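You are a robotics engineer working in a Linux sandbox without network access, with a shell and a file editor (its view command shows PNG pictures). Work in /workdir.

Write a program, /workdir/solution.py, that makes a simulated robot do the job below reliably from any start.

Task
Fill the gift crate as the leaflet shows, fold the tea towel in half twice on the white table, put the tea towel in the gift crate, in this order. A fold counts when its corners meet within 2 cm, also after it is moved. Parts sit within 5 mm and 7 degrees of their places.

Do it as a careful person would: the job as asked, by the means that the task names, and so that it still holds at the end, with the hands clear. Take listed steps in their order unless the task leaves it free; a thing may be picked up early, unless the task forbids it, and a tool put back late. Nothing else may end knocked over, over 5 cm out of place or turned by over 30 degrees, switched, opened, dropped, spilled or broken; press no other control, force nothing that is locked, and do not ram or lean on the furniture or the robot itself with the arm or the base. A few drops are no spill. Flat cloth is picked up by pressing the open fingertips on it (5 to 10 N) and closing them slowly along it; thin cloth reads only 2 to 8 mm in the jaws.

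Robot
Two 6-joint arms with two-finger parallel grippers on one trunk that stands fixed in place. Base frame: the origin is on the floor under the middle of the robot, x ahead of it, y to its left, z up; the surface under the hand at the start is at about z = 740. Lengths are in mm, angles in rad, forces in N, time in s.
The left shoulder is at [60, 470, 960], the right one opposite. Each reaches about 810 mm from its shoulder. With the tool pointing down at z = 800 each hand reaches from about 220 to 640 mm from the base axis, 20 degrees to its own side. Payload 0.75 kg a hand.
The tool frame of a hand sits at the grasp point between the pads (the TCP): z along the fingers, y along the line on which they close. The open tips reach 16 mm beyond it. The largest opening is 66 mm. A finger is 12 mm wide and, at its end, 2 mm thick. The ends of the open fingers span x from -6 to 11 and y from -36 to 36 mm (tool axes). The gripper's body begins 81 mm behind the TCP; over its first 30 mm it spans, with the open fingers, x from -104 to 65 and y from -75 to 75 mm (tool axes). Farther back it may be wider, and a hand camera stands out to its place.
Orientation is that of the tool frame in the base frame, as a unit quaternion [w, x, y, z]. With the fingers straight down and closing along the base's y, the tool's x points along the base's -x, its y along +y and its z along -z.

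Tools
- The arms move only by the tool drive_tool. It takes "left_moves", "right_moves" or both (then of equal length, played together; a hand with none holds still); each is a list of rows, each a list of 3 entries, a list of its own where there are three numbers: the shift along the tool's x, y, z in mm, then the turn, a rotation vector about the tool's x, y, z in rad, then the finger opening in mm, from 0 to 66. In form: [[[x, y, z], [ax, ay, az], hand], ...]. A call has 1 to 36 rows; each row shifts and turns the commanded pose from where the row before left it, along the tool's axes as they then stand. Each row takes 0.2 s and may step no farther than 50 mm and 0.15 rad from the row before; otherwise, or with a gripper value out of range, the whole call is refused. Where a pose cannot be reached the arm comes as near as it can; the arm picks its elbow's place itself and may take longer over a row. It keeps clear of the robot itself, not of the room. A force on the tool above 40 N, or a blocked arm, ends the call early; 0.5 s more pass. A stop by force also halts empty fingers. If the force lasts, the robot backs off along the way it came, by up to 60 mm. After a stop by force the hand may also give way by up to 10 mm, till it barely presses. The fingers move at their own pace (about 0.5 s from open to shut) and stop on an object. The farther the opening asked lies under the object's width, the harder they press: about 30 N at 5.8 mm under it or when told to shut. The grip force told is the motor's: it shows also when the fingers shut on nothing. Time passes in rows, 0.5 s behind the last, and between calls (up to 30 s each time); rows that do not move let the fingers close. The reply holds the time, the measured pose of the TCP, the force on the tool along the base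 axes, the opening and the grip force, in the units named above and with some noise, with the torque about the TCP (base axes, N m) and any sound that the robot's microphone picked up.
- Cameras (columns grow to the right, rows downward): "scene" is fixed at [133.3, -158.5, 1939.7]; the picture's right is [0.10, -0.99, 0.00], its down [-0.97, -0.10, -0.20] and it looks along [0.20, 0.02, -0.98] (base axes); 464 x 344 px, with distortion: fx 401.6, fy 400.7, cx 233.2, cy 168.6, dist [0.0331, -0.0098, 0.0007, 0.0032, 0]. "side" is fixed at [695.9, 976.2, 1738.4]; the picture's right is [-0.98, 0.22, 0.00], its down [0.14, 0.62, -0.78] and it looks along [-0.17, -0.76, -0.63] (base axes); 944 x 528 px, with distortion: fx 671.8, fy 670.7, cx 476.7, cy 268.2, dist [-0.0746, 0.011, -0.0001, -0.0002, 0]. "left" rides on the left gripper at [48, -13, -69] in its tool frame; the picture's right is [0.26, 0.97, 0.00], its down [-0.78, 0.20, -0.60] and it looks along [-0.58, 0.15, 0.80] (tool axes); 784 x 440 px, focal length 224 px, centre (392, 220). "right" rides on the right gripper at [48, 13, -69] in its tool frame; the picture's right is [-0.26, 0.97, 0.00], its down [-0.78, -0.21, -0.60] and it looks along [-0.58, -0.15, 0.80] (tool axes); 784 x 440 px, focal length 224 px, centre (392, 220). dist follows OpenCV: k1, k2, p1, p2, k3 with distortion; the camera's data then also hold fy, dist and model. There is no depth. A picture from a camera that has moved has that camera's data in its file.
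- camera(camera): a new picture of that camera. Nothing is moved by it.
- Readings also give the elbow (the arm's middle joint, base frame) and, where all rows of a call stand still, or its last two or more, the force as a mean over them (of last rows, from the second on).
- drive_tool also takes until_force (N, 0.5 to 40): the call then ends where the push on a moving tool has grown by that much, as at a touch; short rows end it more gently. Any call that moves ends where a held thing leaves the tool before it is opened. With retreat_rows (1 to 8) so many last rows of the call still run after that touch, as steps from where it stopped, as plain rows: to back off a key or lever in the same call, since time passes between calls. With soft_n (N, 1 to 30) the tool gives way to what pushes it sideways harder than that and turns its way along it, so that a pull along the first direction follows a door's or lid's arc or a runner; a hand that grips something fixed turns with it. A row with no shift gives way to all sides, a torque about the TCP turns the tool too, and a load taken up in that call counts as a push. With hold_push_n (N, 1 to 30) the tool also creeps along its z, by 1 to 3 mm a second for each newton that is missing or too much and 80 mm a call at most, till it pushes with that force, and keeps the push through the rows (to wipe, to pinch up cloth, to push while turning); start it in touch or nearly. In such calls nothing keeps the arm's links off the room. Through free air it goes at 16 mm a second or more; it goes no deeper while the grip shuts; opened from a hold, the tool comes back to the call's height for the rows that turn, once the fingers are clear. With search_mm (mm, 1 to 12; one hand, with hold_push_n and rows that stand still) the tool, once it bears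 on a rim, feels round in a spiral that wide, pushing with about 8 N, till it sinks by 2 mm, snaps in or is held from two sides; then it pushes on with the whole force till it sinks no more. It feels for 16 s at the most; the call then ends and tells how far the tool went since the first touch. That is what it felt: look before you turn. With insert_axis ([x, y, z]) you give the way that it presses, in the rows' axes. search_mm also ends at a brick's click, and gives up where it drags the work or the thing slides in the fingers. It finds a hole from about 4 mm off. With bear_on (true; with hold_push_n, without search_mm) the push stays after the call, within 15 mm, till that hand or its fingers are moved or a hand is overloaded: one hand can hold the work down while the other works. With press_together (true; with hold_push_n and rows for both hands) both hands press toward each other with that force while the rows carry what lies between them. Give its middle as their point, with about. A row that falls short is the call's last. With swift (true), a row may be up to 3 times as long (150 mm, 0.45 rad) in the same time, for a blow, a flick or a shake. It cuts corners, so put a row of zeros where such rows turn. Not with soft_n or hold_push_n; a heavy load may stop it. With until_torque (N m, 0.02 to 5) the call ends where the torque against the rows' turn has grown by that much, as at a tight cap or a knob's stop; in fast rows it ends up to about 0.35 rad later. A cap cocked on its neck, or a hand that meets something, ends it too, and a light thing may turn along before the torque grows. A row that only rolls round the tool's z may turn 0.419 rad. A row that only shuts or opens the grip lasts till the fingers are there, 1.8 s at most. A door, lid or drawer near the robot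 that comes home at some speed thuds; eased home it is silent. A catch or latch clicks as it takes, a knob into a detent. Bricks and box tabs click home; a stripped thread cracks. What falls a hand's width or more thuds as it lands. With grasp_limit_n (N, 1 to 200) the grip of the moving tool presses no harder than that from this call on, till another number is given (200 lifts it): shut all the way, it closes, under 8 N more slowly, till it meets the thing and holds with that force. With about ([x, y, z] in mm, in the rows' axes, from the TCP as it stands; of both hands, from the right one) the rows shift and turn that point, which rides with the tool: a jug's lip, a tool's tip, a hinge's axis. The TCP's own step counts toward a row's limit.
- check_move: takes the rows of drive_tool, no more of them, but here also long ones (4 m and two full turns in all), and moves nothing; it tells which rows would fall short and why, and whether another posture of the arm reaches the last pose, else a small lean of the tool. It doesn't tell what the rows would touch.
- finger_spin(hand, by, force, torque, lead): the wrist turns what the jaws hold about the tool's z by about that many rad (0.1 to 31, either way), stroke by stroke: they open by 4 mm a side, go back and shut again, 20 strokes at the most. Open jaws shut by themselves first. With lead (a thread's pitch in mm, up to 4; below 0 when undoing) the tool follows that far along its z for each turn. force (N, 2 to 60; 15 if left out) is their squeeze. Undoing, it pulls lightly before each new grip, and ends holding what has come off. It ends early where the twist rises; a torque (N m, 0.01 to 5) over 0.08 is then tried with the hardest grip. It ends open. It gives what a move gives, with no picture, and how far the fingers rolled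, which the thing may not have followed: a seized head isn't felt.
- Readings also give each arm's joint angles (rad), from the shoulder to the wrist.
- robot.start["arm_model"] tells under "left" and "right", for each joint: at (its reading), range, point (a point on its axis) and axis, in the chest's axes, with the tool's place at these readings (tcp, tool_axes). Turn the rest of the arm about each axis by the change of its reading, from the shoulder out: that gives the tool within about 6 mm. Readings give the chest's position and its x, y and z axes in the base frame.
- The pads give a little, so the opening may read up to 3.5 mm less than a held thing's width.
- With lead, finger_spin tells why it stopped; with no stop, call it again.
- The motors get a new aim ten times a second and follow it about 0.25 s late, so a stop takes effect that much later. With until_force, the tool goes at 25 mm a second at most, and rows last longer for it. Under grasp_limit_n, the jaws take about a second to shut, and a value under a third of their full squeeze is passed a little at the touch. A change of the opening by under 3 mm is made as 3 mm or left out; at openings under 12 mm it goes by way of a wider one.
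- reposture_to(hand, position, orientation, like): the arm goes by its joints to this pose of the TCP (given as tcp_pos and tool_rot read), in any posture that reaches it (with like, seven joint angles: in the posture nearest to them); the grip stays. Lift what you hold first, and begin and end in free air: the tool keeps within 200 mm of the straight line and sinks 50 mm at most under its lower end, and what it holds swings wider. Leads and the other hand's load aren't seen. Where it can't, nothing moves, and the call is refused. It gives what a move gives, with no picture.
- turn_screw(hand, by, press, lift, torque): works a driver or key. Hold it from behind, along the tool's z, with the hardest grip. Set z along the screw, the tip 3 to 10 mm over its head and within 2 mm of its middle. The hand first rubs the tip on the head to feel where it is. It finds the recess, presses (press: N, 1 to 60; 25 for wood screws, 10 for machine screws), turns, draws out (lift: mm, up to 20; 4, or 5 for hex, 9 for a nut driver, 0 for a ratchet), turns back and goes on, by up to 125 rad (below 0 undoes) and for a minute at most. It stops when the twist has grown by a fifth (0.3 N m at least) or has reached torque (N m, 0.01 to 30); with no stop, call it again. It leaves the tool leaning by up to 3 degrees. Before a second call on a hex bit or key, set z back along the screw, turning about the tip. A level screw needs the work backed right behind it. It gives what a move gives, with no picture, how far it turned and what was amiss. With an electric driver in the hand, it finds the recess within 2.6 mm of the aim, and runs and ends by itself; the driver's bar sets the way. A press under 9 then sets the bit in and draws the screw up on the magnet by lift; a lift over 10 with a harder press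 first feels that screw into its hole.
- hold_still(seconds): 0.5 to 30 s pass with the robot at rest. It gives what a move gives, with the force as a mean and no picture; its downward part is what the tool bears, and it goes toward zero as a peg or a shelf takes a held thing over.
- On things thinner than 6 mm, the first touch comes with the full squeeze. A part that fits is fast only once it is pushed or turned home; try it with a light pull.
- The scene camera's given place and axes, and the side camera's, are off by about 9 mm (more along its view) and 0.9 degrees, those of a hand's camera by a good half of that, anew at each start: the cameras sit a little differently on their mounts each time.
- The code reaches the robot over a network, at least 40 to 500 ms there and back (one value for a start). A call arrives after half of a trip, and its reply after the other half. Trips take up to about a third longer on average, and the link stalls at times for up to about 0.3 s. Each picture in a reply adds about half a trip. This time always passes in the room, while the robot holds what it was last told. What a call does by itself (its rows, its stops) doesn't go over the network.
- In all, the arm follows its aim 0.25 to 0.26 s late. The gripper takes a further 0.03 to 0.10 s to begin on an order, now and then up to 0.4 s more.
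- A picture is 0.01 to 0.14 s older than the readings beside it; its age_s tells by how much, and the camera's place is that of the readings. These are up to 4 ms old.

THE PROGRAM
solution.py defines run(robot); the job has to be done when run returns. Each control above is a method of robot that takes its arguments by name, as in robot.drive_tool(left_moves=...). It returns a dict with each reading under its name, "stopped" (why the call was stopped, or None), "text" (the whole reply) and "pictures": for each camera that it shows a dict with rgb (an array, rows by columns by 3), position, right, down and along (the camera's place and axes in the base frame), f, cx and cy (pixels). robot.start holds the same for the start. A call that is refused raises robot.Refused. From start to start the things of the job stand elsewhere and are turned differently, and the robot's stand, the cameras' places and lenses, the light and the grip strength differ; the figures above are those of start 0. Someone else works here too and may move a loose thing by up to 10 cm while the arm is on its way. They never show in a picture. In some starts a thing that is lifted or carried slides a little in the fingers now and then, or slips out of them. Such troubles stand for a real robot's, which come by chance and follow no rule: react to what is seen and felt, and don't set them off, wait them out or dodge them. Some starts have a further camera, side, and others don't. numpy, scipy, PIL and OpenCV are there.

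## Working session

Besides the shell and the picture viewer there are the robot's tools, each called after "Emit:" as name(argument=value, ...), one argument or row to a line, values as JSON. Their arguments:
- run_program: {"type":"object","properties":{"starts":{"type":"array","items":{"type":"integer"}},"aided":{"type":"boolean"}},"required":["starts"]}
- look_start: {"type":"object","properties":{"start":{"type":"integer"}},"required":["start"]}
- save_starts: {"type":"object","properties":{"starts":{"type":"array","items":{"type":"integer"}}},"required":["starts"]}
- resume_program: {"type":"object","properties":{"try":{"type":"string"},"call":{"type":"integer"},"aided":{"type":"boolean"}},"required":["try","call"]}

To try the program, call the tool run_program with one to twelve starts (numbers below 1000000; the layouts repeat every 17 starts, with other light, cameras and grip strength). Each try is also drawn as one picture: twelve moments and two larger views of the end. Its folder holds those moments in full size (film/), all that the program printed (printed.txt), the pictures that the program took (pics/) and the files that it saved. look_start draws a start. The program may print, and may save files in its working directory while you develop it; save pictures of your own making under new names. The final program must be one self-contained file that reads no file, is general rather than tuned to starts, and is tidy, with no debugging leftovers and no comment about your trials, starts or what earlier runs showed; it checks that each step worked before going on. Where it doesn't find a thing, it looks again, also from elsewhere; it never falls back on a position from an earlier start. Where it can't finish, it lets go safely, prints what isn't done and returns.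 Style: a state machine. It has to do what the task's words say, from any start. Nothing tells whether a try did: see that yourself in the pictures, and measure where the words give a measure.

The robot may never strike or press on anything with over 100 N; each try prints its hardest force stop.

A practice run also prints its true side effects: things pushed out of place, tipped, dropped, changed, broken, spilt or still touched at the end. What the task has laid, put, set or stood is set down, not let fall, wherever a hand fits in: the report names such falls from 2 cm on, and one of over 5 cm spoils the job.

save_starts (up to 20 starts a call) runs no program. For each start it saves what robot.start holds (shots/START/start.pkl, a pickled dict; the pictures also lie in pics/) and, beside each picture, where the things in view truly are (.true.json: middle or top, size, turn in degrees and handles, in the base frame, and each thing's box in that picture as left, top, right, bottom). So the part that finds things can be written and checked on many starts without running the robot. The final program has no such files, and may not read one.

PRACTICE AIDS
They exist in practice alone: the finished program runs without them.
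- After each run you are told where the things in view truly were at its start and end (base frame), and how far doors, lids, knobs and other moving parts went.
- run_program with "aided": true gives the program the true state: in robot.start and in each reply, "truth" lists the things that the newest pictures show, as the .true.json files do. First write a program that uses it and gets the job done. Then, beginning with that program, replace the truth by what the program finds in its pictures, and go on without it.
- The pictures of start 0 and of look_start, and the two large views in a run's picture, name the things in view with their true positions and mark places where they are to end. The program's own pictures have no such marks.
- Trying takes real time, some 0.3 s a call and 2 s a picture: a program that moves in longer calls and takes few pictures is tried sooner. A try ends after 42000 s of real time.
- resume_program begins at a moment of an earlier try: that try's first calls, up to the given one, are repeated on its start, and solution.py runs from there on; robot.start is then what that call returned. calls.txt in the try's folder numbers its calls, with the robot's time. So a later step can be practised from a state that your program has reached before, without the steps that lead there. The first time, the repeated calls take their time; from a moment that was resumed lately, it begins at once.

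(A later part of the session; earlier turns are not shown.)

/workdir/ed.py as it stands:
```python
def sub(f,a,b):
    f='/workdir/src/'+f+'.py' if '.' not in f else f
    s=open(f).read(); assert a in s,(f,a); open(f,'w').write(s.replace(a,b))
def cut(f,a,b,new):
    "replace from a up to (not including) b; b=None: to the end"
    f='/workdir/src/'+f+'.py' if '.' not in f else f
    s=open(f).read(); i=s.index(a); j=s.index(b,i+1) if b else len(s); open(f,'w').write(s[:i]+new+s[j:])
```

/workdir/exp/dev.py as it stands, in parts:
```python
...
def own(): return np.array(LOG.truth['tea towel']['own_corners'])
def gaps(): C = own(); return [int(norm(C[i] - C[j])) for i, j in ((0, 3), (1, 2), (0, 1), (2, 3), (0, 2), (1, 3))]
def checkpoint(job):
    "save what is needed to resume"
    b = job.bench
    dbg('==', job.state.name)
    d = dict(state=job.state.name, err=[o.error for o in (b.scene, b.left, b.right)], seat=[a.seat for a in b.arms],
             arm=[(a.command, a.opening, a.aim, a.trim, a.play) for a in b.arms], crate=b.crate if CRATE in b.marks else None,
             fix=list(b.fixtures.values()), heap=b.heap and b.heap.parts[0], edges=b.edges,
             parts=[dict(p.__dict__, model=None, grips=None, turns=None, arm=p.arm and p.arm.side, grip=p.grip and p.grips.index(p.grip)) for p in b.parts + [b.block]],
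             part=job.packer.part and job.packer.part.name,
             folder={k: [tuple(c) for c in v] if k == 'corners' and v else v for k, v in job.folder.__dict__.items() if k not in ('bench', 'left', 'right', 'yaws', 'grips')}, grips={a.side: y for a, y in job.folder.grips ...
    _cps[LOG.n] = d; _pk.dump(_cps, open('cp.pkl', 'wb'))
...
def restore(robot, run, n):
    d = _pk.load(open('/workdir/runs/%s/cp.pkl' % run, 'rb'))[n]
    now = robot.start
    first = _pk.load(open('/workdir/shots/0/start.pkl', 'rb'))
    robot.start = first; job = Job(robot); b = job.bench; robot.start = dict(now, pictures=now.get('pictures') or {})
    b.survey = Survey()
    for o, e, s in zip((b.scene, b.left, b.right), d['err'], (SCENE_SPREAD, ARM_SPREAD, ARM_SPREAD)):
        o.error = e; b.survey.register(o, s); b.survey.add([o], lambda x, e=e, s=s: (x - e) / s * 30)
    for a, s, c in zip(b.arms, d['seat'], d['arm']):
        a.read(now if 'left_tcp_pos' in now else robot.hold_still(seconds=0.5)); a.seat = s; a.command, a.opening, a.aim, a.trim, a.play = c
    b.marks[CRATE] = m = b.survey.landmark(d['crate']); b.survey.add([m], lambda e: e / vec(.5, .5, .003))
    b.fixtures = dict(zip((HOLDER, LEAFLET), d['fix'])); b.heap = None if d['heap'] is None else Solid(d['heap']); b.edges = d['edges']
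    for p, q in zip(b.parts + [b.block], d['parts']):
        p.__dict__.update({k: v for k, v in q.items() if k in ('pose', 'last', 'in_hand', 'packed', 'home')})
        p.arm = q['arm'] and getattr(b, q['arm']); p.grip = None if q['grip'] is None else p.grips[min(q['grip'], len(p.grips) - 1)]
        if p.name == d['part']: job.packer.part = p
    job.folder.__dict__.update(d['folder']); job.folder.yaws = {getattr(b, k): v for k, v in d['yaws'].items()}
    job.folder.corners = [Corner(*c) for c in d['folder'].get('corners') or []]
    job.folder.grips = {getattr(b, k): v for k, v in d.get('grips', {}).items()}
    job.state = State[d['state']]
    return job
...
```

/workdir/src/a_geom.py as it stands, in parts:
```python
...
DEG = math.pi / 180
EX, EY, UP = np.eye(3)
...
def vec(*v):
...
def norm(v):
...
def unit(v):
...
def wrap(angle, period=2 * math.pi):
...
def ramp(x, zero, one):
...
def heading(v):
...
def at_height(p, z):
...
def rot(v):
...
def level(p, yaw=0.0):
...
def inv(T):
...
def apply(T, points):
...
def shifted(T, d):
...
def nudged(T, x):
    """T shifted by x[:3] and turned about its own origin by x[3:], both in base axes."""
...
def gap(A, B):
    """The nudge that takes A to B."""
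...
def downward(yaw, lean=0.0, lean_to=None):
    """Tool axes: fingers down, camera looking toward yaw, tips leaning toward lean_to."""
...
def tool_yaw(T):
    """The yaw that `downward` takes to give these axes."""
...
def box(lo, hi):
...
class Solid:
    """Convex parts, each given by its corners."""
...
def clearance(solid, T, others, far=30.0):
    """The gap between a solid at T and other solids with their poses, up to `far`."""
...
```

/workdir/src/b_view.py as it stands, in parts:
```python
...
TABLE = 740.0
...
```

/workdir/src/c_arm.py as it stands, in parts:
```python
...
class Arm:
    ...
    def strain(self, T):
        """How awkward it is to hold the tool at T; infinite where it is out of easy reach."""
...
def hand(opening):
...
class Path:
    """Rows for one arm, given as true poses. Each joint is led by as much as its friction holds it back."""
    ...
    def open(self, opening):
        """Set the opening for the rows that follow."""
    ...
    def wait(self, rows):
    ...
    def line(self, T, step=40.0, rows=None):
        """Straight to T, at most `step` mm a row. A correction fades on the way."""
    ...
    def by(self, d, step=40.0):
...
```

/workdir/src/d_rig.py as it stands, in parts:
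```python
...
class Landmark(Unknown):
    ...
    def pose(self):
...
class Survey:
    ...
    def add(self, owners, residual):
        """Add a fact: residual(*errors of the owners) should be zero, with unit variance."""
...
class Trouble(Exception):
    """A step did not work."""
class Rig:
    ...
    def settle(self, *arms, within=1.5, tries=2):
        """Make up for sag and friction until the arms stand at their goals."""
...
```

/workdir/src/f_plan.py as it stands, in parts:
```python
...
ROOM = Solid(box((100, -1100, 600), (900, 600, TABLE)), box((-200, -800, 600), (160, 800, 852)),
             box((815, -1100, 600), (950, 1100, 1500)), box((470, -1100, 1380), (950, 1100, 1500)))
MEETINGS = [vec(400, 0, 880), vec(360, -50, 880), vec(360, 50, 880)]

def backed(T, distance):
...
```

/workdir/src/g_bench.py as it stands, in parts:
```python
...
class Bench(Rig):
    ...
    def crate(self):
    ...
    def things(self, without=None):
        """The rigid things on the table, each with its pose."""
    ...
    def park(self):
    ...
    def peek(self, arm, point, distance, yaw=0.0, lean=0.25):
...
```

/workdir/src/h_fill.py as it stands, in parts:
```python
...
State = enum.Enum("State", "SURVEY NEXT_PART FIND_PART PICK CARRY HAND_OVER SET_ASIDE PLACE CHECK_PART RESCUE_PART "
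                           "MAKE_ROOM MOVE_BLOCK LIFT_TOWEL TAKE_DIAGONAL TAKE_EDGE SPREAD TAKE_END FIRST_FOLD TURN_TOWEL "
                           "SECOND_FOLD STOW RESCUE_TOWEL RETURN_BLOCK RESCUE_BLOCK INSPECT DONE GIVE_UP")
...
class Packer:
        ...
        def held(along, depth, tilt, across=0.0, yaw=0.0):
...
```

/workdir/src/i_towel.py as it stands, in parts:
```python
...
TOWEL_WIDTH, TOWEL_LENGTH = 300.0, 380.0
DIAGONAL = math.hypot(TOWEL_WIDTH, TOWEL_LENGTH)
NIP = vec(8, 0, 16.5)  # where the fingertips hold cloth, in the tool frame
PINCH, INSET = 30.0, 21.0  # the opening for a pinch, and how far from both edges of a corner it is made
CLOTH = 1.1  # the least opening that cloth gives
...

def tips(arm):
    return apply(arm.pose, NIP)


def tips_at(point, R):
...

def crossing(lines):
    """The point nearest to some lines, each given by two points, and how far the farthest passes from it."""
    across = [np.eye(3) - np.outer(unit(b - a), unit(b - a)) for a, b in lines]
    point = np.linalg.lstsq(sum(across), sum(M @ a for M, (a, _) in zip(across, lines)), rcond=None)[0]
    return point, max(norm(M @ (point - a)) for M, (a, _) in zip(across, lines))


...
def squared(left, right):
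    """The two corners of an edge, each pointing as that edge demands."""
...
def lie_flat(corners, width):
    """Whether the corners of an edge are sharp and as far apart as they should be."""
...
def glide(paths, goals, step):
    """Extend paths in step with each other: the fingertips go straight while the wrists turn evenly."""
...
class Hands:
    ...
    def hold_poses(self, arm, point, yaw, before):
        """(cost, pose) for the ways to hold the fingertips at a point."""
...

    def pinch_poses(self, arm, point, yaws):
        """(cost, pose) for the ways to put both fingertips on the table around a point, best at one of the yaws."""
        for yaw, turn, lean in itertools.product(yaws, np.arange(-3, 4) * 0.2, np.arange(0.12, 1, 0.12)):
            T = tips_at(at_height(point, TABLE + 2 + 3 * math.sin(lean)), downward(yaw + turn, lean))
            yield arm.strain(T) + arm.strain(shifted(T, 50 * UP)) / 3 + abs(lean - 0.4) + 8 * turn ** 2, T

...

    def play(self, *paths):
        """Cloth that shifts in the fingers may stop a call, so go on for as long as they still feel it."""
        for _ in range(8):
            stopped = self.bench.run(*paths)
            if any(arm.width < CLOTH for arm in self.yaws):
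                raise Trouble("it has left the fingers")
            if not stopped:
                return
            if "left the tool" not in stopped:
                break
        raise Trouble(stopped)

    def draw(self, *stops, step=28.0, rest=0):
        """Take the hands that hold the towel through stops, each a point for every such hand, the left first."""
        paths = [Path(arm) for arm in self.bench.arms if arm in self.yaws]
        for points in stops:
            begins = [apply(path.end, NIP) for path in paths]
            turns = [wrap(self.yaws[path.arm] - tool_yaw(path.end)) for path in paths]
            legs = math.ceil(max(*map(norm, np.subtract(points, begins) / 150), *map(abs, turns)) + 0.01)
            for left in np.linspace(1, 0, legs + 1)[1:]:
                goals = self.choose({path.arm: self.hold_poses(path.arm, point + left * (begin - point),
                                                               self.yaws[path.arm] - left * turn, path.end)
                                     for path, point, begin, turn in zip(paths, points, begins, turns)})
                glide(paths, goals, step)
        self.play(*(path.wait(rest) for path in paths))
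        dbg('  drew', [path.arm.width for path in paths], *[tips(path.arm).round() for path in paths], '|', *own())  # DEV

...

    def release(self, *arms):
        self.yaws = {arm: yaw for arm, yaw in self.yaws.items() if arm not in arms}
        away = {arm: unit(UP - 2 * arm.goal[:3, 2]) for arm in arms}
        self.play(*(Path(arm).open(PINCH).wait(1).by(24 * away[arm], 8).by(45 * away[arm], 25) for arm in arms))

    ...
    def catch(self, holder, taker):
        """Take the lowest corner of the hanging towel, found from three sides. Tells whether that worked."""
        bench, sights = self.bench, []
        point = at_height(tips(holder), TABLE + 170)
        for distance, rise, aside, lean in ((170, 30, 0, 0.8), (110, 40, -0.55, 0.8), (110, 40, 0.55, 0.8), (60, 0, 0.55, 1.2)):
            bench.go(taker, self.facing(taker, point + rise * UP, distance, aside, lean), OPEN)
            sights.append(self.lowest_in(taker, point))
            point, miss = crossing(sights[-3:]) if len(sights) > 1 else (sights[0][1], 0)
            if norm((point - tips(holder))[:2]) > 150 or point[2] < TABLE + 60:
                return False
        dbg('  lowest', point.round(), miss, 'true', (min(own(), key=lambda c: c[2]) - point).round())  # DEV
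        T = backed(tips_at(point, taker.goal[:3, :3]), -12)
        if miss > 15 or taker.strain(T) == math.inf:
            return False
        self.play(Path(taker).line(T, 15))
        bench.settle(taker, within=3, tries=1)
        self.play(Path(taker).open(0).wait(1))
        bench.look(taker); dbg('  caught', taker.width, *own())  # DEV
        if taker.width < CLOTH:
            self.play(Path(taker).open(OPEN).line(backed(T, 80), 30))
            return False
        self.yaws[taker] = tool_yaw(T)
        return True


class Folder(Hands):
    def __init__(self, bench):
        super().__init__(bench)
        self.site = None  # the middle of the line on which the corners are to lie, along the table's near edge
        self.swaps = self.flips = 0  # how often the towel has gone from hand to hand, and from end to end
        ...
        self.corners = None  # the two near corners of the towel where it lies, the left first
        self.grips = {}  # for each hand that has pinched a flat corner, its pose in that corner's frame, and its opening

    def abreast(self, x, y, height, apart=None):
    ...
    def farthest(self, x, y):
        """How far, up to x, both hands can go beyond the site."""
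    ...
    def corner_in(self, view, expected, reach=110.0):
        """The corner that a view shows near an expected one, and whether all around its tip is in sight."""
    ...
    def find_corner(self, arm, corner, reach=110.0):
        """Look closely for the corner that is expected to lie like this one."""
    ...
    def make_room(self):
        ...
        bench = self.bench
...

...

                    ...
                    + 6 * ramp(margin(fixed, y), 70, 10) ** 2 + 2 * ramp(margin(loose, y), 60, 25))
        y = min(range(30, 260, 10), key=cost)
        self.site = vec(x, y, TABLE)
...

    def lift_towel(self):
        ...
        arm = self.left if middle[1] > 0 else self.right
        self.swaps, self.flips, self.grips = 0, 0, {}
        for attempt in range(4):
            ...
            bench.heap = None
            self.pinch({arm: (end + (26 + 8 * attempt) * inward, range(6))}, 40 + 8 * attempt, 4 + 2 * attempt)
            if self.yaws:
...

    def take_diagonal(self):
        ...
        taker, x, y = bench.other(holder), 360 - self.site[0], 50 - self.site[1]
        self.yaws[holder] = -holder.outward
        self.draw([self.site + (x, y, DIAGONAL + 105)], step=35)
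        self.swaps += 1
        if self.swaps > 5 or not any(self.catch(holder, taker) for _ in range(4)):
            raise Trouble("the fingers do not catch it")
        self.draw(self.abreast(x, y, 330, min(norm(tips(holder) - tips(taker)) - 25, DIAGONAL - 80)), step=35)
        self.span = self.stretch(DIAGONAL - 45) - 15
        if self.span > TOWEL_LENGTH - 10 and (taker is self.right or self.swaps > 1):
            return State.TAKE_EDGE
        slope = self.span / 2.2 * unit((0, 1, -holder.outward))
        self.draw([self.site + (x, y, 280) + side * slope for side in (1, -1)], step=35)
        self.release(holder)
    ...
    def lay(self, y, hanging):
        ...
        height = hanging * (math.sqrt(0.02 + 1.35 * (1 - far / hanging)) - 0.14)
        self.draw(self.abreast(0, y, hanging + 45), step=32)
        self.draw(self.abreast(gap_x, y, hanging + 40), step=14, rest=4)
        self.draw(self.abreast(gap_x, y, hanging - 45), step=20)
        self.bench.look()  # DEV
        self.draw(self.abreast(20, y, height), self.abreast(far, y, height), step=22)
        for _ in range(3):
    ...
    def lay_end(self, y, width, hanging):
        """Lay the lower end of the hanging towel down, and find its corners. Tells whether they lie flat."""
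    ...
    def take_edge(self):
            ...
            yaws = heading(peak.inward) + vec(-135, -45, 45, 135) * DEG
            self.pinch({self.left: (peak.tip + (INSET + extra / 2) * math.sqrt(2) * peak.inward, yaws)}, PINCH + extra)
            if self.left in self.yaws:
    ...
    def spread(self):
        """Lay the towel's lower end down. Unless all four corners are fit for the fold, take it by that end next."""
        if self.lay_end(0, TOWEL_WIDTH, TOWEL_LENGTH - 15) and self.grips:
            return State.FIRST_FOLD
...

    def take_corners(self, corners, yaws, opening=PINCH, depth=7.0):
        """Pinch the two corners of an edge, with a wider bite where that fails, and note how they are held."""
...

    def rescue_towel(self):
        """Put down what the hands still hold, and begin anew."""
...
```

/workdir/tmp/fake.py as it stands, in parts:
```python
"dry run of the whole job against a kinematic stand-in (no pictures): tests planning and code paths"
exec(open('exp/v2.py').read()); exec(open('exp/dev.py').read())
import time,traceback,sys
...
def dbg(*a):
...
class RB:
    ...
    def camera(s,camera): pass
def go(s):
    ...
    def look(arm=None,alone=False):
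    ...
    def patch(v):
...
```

View /workdir/tmp/a.png

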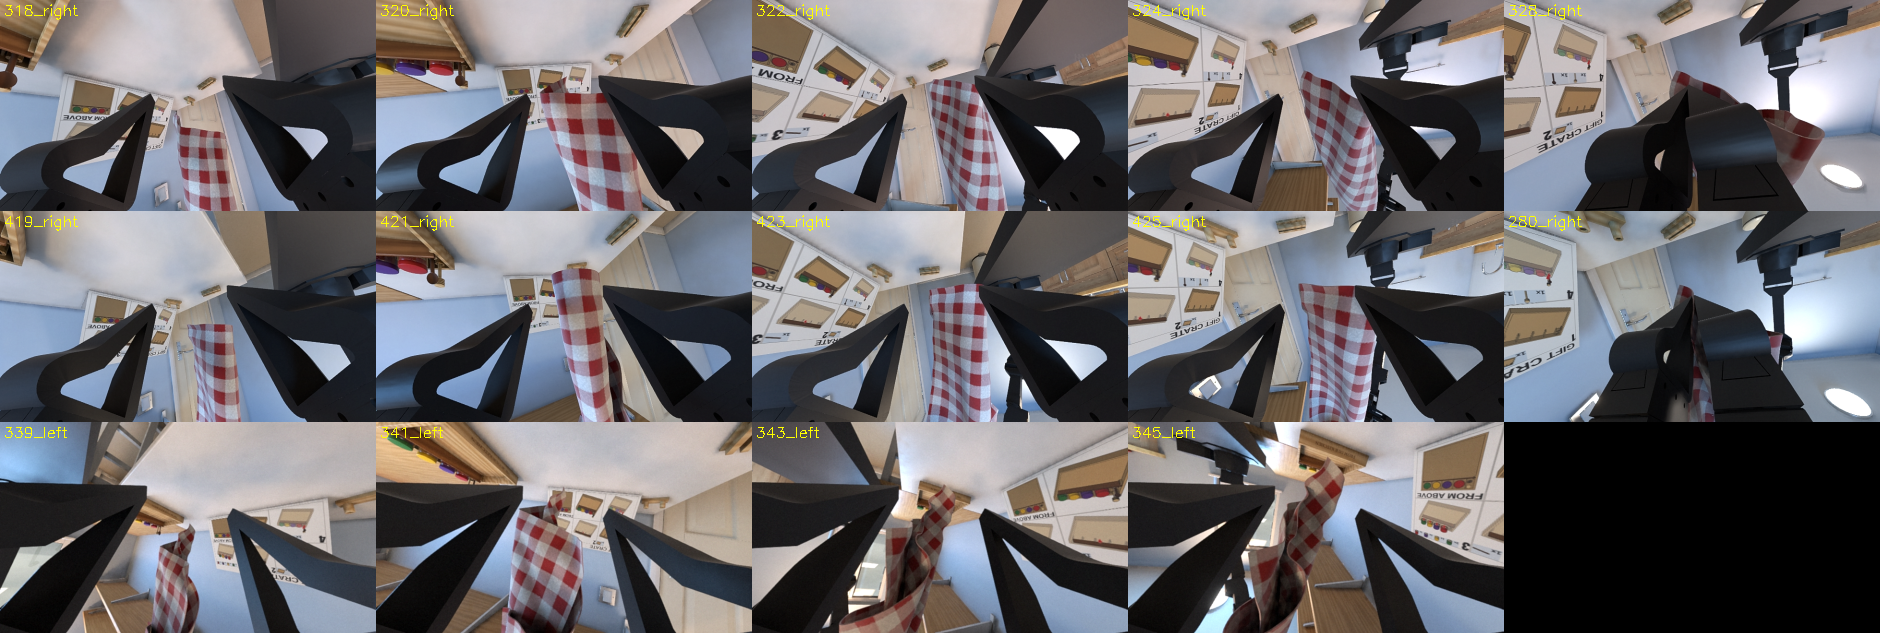

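```bash
cd /workdir
cp src/i_towel.py tmp/i_towel_022.py; python3 - <<'E'
from ed import sub,cut
cut('i_towel','PINCH, INSET =','def tips(arm)','''AJAR = 36.0  # the usual opening before a pinch
CLOTH = 1.1  # the least opening that cloth gives

Corner = collections.namedtuple("Corner", "tip inward blunt", defaults=[0.0])
# The fingers meet at `point`. One of them may stand there from the start, while the other begins
# in the direction `away` from it, and `drop` lower: on the bare table, to push several layers up.
Pinch = collections.namedtuple("Pinch", "point yaws opening away drop", defaults=[vec(0, 0, 0), 0.0])
# Pinches of the left and the right hand, given along the two edges of a corner.
FLAT_PINCHES = Pinch(vec(21, 9, 0), [0], AJAR, EY), Pinch(vec(9, 21, 0), [math.pi / 2], AJAR, EX)
DOUBLE_PINCHES = Pinch(vec(36, 36, 0), [0], 48, -EY, 2.6), Pinch(vec(24, 28, 0), [0], 40, -EY, 2.6)
STACK_PINCH = Pinch(vec(28, 44, 0), [math.pi], 56, -EY, 4.5)


''')
sub('i_towel','''def crossing(lines):''','''def opened(T, pinch, opening):
    """The pose of a hand at an opening, if its fingers meet at T."""
    away, point = np.sign(T[:3, 1] @ pinch.away) * T[:3, 1], apply(T, NIP)
    roll = rot(pinch.drop / max(opening, 18) * np.cross(UP, away))
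    return tips_at(point + roll @ away * max(opening, 4) / 2, roll @ T[:3, :3])


def at_corner(corner, pinch):
    yaw = heading(corner.inward) - math.pi / 4
    return pinch._replace(point=apply(level(corner.tip, yaw), pinch.point), yaws=np.add(pinch.yaws, yaw),
                          away=rot(yaw * UP) @ pinch.away)


def crossing(lines):''')
cut('i_towel','    def pinch_poses(','    def play(','''    def pinch_poses(self, arm, pinch):
        """(cost, pose) for the ways to have the fingertips meet on the table, best at one of the pinch's yaws."""
        for yaw, turn, lean in itertools.product(pinch.yaws, np.arange(-3, 4) * 0.2, np.arange(0.12, 1, 0.12)):
            T = tips_at(at_height(pinch.point, TABLE + 2 + pinch.drop / 2 + 3 * math.sin(lean)), downward(yaw + turn, lean))
            above = shifted(opened(T, pinch, pinch.opening), 50 * UP)
            yield arm.strain(T) + arm.strain(above) / 3 + abs(lean - 0.4) + pinch.drop * lean + 8 * turn ** 2, T

    def choose(self, offers, before=None):
        """One pose from each arm's offers: the cheapest that keep clear of the room and of the other hand.

        The hands also keep clear of each other on their way from the poses `before`.
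        """
        shape = hand(AJAR)
        obstacles = [(ROOM, pose(-20 * UP)), (STAND, pose())] + self.bench.things()
        obstacles += [(shape, arm.pose) for arm in self.bench.arms if arm not in offers]
        ranked = [sorted((option for option in offer if option[0] < math.inf), key=lambda option: option[0])
                  for offer in offers.values()]
        clear = [itertools.islice((option for option in options if clearance(shape, option[1], obstacles, 13) > 12), 40)
                 for options in ranked]

        def apart(poses, share=0.0):
            first, *others = [nudged(T, share * gap(T, earlier)) for T, earlier in zip(poses, before or poses)]
            return clearance(shape, first, [(shape, T) for T in others])
        for choice in sorted(itertools.product(*clear), key=lambda choice: sum(cost for cost, _ in choice)):
            poses = [T for _, T in choice]
            if apart(poses) > 24 and min(apart(poses, 0.35), apart(poses, 0.65)) > 12:
                return dict(zip(offers, poses))
        raise Trouble("the hands cannot get there")

''')
cut('i_towel','            turns = [wrap(self.yaws','    def release(','''            turns = [wrap(self.yaws[path.arm] + path.arm.outward * 0.7) - wrap(tool_yaw(path.end) + path.arm.outward * 0.7)
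                     for path in paths]
            legs = math.ceil(max(*map(norm, np.subtract(points, begins) / 150), *map(abs, turns)) + 0.01)
            for left in np.linspace(1, 0, legs + 1)[1:]:
                offers = {path.arm: self.hold_poses(path.arm, point + left * (begin - point),
                                                    self.yaws[path.arm] - left * turn, path.end)
                          for path, point, begin, turn in zip(paths, points, begins, turns)}
                glide(paths, self.choose(offers, [path.end for path in paths]), step)
        self.play(*(path.wait(rest) for path in paths))
        dbg('  drew', [path.arm.width for path in paths], *[tips(path.arm).round() for path in paths], '|', *own())  # DEV

    def aim(self, pinches):
        """For each arm, the pose at which its fingers meet in a pinch."""
        goals = self.choose({arm: self.pinch_poses(arm, pinch) for arm, pinch in pinches.items()})
        dbg('  aim', *[(arm.side, apply(T, NIP).round(), round(tool_yaw(T) / DEG), round(math.acos(-T[2, 2]) / DEG)) for arm, T in goals.items()])  # DEV
        return goals

    def hover(self, poses):
        self.play(*glide([Path(arm) for arm in poses], {arm: shifted(T, 18 * UP) for arm, T in poses.items()}, 16))

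    def press_on(self, steps, depth):
        """Press the fingertips on the cloth, take each arm slowly through its (pose, opening) steps, and lift."""
        self.hover({arm: stops[0][0] for arm, stops in steps.items()})
        self.bench.settle(*steps, tries=1)
        self.yaws = {arm: yaw for arm, yaw in self.yaws.items() if arm not in steps}
        paths = []
        for arm, ((first, _), *later) in steps.items():
            # A soft arm pushes straight down when it is sent down and back.
            push = depth * (0.57 * unit(at_height(arm.shoulder - first[:3, 3], 0)) - UP)
            paths.append(Path(arm).line(first, 5).by(push, 5))
            for i, (T, opening) in enumerate(later, 1):
                paths[-1].open(opening).add(shifted(T, push - 0.1 * i * UP))
        film(self, paths)  # DEV
        with contextlib.suppress(Trouble):  # thick cloth may push back too hard
            self.play(*paths)
        self.play(*(Path(path.arm).open(path.opening).wait(1) for path in paths if abs(path.arm.width - path.opening) > 12))
        dbg('  pressed', *[(arm.width, (tips(arm) - apply(s[-1][0], NIP)).round(), round(arm.force[2])) for arm, s in steps.items()], *own())  # DEV
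        self.play(*(Path(arm).line(stops[-1][0], 10).by(30 * UP, 10) for arm, stops in steps.items()))

    def pinch(self, pinches, depth=7.0):
        """Pinch the cloth up. The hands that catch it are noted in `yaws`."""
        goals = self.aim(pinches)
        steps = {arm: [(opened(goals[arm], pinch, opening), opening) for opening in (*np.arange(pinch.opening, 13, -4), 0)]
                 for arm, pinch in pinches.items()}
        for arm, ((T, opening), *_) in reversed(steps.items()):
            self.bench.go(arm, shifted(T, 55 * UP), opening)
        self.press_on(steps, depth)
        self.yaws.update({arm: tool_yaw(T) for arm, T in goals.items() if arm.width > CLOTH})
        [self.bench.look(arm) for arm in goals]; dbg('  lifted', [arm.width for arm in goals], *own())  # DEV

    def unpinch(self, pinches):
        """Set the cloth down and open the fingers under pressure, which smooths the pinches out."""
        goals = self.aim(pinches)
        self.press_on({arm: [(opened(goals[arm], pinch._replace(drop=0), opening), opening)
                             for opening in (0, *np.arange(14, pinch.opening + 7, 5))] for arm, pinch in pinches.items()}, 3.0)
        self.play(*(Path(arm).line(backed(arm.goal, 50), 25) for arm in goals))
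        [self.bench.look(arm) for arm in goals]; dbg('FOLDED', *own(), gaps())  # DEV

''')
sub('i_towel','Path(arm).open(PINCH).wait(1)','Path(arm).open(AJAR).wait(1)')
sub('i_towel','''((170, 30, 0, 0.8), (110, 40, -0.55, 0.8), (110, 40, 0.55, 0.8), (60, 0, 0.55, 1.2))''','''((170, -20, 0, 0.8), (120, -50, -0.55, 0.8), (120, -50, 0.55, 0.8), (60, -8, 0.55, 1.2))''')
sub('i_towel','''        self.grips = {}  # for each hand that has pinched a flat corner, its pose in that corner's frame, and its opening
''','''        self.pinches = {}  # for each hand that has pinched a flat corner, how
''')
sub('i_towel','self.swaps, self.flips, self.grips = 0, 0, {}','self.swaps, self.flips, self.pinches = 0, 0, {}')
sub('i_towel','self.pinch({arm: (end + (26 + 8 * attempt) * inward, range(6))}, 40 + 8 * attempt, 4 + 2 * attempt)','self.pinch({arm: Pinch(end + (26 + 8 * attempt) * inward, range(6), 40 + 8 * attempt)}, 4 + 2 * attempt)')
cut('i_towel','        self.yaws[holder] = -holder.outward\n','        self.draw(self.abreast(x, y, 330','''        self.swaps += 1
        for yaw in (1, 2.3, -0.3, 1.7, 0.4, 1) * (self.swaps < 6):
            self.yaws[holder] = -holder.outward * yaw
            self.draw([self.site + (x, y, DIAGONAL + 105)], step=35, rest=3)
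            if self.catch(holder, taker):
                break
        else:
            raise Trouble("the fingers do not catch it")
''')
sub('i_towel','''        self.draw(self.abreast(0, y, hanging + 45), step=32)
        self.draw(self.abreast(gap_x, y, hanging + 40), step=14, rest=4)
        self.draw(self.abreast(gap_x, y, hanging - 45), step=20)
        self.bench.look()  # DEV
''','''        for x, z, step, rest in ((0, 45, 32, 0), (gap_x, 40, 14, 4), (gap_x, -45, 20, 0)):
            left, right = self.abreast(x, y, hanging + z)
            left[0] = max(left[0], 180 + 90 * ramp(left[1], 300, 400))  # clear of its own shoulder
            self.draw([left, right], step=step, rest=rest)
''')
sub('i_towel','self.pinch({self.left: (peak.tip + (INSET + extra / 2) * math.sqrt(2) * peak.inward, yaws)}, PINCH + extra)','self.pinch({self.left: Pinch(peak.tip + (33 + extra) * peak.inward, yaws, 34 + extra)})')
sub('i_towel','and self.grips:','and self.pinches:')
cut('i_towel','    def take_corners(','    def rescue_towel(','''    def take_corners(self, corners, pinches):
        """Pinch the two corners of an edge, with a wider bite where that fails, and note how they are held."""
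        for extra in (0, 3, 6):
            todo = {}
            for arm, corner, pinch in zip(self.bench.arms, corners, pinches):
                if arm not in self.yaws:
                    self.pinches[arm] = pinch._replace(point=pinch.point + (extra, extra, 0), opening=pinch.opening + 2 * extra)
                    todo[arm] = at_corner(self.find_corner(arm, corner, 60) if extra else corner, self.pinches[arm])
            self.pinch(todo)
            if len(self.yaws) == 2:
                self.span = norm(tips(self.left) - tips(self.right))
                return
        raise Trouble("the fingers do not catch it")

    def meeting(self, corners, short=0.0):
        """The pinches that put the held corners on these, or `short` of them."""
        shift = short * unit(corners[0].inward + corners[1].inward)
        return {arm: at_corner(corner._replace(tip=corner.tip + shift), self.pinches[arm])
                for arm, corner in zip(self.bench.arms, corners)}

    def take_end(self):
        corners = squared(*map(self.find_corner, self.bench.arms, self.corners))
        self.take_corners(corners, FLAT_PINCHES)
        if not lie_flat(corners, TOWEL_WIDTH):
            self.pinches = {}
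        self.draw(self.abreast(90, 0, 250), self.abreast(80, 0, TOWEL_LENGTH + 10), step=32)
        return State.SPREAD

    def fold(self, width, length):
        """Bring the held corners onto those that lie, and check the size of what is left."""
        bench, hanging = self.bench, length / 2
        middle = (self.corners[0].tip + self.corners[1].tip) / 2 - self.site
        self.draw(self.abreast(self.farthest(middle[0] + 0.9 * hanging, middle[1]), middle[1], 0.6 * hanging),
                  self.abreast(middle[0] + 90, middle[1], 55), step=18)
        self.hover(self.aim(self.meeting(self.corners, 18)))
        seen = [self.corner_in(bench.look(arm), corner, 22) for arm, corner in zip(bench.arms, self.corners)]
        self.corners = squared(*(close if clear else rough for (close, clear), rough in zip(seen, self.corners)))
        self.unpinch(self.meeting(self.corners))
        bench.park()
        sides = sorted(cv2.minAreaRect(self.patch(bench.look())[:, :2].astype(np.float32))[1])
        dbg('  sides', sides)  # DEV
        if abs(np.subtract(sides, (hanging + 10, width + 5))).max() > 28:
            raise Trouble("the fold is not even")

    def first_fold(self):
        self.fold(TOWEL_WIDTH, TOWEL_LENGTH)
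        return State.TURN_TOWEL

    def turn_towel(self):
        """Lift the folded towel by its right end, and give it a quarter turn in the air."""
        left, right = self.corners
        spine = Corner(right.tip + unit(left.inward + right.inward) * TOWEL_LENGTH / 2, -left.inward)
        right, spine = ends = squared(*(self.find_corner(self.right, corner) for corner in (right, spine)))
        self.take_corners(ends, DOUBLE_PINCHES)
        middle = (right.tip + spine.tip) / 2 + (0, 110, TOWEL_WIDTH + 25)
        half = (tips(self.left) - tips(self.right)) * (0.5, 0.5, 0)
        for turn in (0, *[(math.pi / 2 - heading(half) % (2 * math.pi)) / 3] * 3):
            self.yaws, half = {arm: yaw + turn for arm, yaw in self.yaws.items()}, rot(turn * UP) @ half
            self.draw([middle + half, middle - half])
        [self.bench.look(arm) for arm in self.bench.arms]; side_view()  # DEV
        return State.SECOND_FOLD

    def second_fold(self):
        y = max(-55, 20 - self.site[1])
        for _ in range(2):
            if self.lay_end(y, TOWEL_LENGTH / 2 - 6, TOWEL_WIDTH - 30):
                break
        self.fold(TOWEL_LENGTH / 2, TOWEL_WIDTH)
        return State.STOW

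    def stow(self):
        """Take the folded towel by its four corners, and draw it over the rim into the crate."""
        bench, arm = self.bench, self.right
        corner = self.find_corner(arm, self.corners[0])._replace(inward=self.corners[0].inward)
        self.pinch({arm: at_corner(corner, STACK_PINCH)})
        if not self.yaws:
            raise Trouble("the fingers do not catch it")
        self.draw([corner.tip + 110 * corner.inward + 130 * UP], [corner.tip + 140 * corner.inward + 290 * UP], step=22)
        bench.look(arm); bench.peek(self.left, tips(arm) - 100 * UP, 350, lean=1.0); side_view()  # DEV
        self.yaws[arm] = heading(bench.crate[:3, 0]) - 0.5
        self.draw([apply(bench.crate, (-95, -125, 290))], step=22, rest=3)
        self.draw([apply(bench.crate, (-95, -125, 215))], [apply(bench.crate, (-30, -75, 160))], step=16)
        bench.look(arm); bench.look()  # DEV
        self.yaws[arm] += 0.5
        self.draw([apply(bench.crate, (40, -15, 80))], [apply(bench.crate, (72, 12, 24))], step=16)
        bench.look(arm)  # DEV
        self.release(arm)
        bench.look(arm); bench.peek(arm, apply(bench.crate, (0, -30, 0)), 260); dbg('STOWED', *apply(inv(bench.crate), own()).round(), gaps())  # DEV
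        return State.INSPECT

''')
sub('f_plan','MEETINGS =','STAND = Solid(box((-200, -800, 600), (165, 800, 865)))\nMEETINGS =')
sub('i_towel','range(30, 260, 10)','range(70, 260, 10)')
sub('exp/dev.py',"'yaws', 'grips')}, grips={a.side: y for a, y in job.folder.grips.items()}","'yaws', 'pinches')}, pinches={a.side: tuple(y) for a, y in job.folder.pinches.items()}")
sub('exp/dev.py',"job.folder.grips = {getattr(b, k): v for k, v in d.get('grips', {}).items()}","""job.folder.pinches = {getattr(b, k): Pinch(*v) for k, v in d.get('pinches', {}).items()}
    for (k, (T, w)), p in zip(sorted(d.get('grips', {}).items()), FLAT_PINCHES):
        job.folder.pinches[getattr(b, k)] = p._replace(point=vec(1, 1, 0) * (6 + w / 2) - p.away * w / 2, opening=w)""")
open('exp/dev.py','a').write('''FILM = 0
def film(f, paths):
    "play a pinch in pieces, with pictures"
    if FILM and len(paths[0].rows) > 13:
        for k in (7, 4, 3):
            heads = []
            for p in paths: h = copy.copy(p); h.rows, p.rows = p.rows[:k], p.rows[k:] or p.rows[-1:]; heads.append(h)
            f.play(*heads); [f.bench.look(p.arm) for p in paths]; dbg('   film', *[(p.arm.width, tips(p.arm).round(1), round(p.arm.force[2])) for p in paths], *own())
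def side_view():
    with contextlib.suppress(Exception): LOG.camera(camera='side')
''')
E
grep -n "PINCH\b\|INSET\|grips" src/i_towel.py; (python3 tmp/fake.py -t 0 2 3 5 6 > tmp/o1.txt 2>&1 &  python3 tmp/fake.py -t 7 11 14 15 > tmp/o2.txt 2>&1; wait); cat tmp/o1.txt tmp/o2.txt | grep -v 'The crate is' | cut -c1-200 | head -60
```

```text
20:STACK_PINCH = Pinch(vec(28, 44, 0), [math.pi], 56, -EY, 4.5)
512:        self.pinch({arm: at_corner(corner, STACK_PINCH)})
   site [260. 100. 740.] 0.0 0.0
   block to [622. 268. 740.]
   block to [405. 265. 740.]
0 DONE sim 264 cpu 15
   site [310.  70. 740.] 37.107950630558946 51.0
2 DONE sim 229 cpu 14
   site [310. 100. 740.] 126.0 96.0
3 DONE sim 227 cpu 14
   site [260. 170. 740.] 60.0 0.0
   block to [646. 364. 740.]
   block to [413. 340. 740.]
5 DONE sim 265 cpu 14
   site [310. 100. 740.] 144.0 66.0
6 DONE sim 229 cpu 13
   site [310. 140. 740.] 66.0 0.0
   block to [718. 328. 740.]
   block to [461. 216. 740.]
7 DONE sim 270 cpu 16
   site [310. 130. 740.] 42.0 51.0
11 DONE sim 227 cpu 15
   site [310.  70. 740.] 64.13267497929584 42.0
14 DONE sim 229 cpu 13
   site [260. 190. 740.] 73.54590403278758 0.0
   block to [730. 364. 740.]
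   block to [419. 278. 740.]
15 DONE sim 273 cpu 14
```

```bash
cd /workdir; ls; wc -l src/*; cat build.sh; free -m
```

```text
build.sh
d.sh
ed.py
exp
lib0.py
pics
runs
shots
show.py
solution.py
src
start0
tmp
   177 src/a_geom.py
   240 src/b_view.py
   215 src/c_arm.py
   208 src/d_rig.py
   231 src/e_models.py
   182 src/f_plan.py
   264 src/g_bench.py
   366 src/h_fill.py
   539 src/i_towel.py
   122 src/j_job.py
  2544 total
#!/bin/bash
# build.sh -> final solution (drops lines marked "# DEV"); build.sh exp/a.py ... -> dev build with logger
cd /workdir
if [ $# -eq 0 ]; then cat src/*.py | grep -v '# DEV$' > solution.py; else cat src/*.py exp/dev.py "$@" exp/logger.py > solution.py; fi
python3 -c "import solution"
               total        used        free      shared  buff/cache   available
Mem:            3984         297        3763          13          95        3687
Swap:              0           0           0
```

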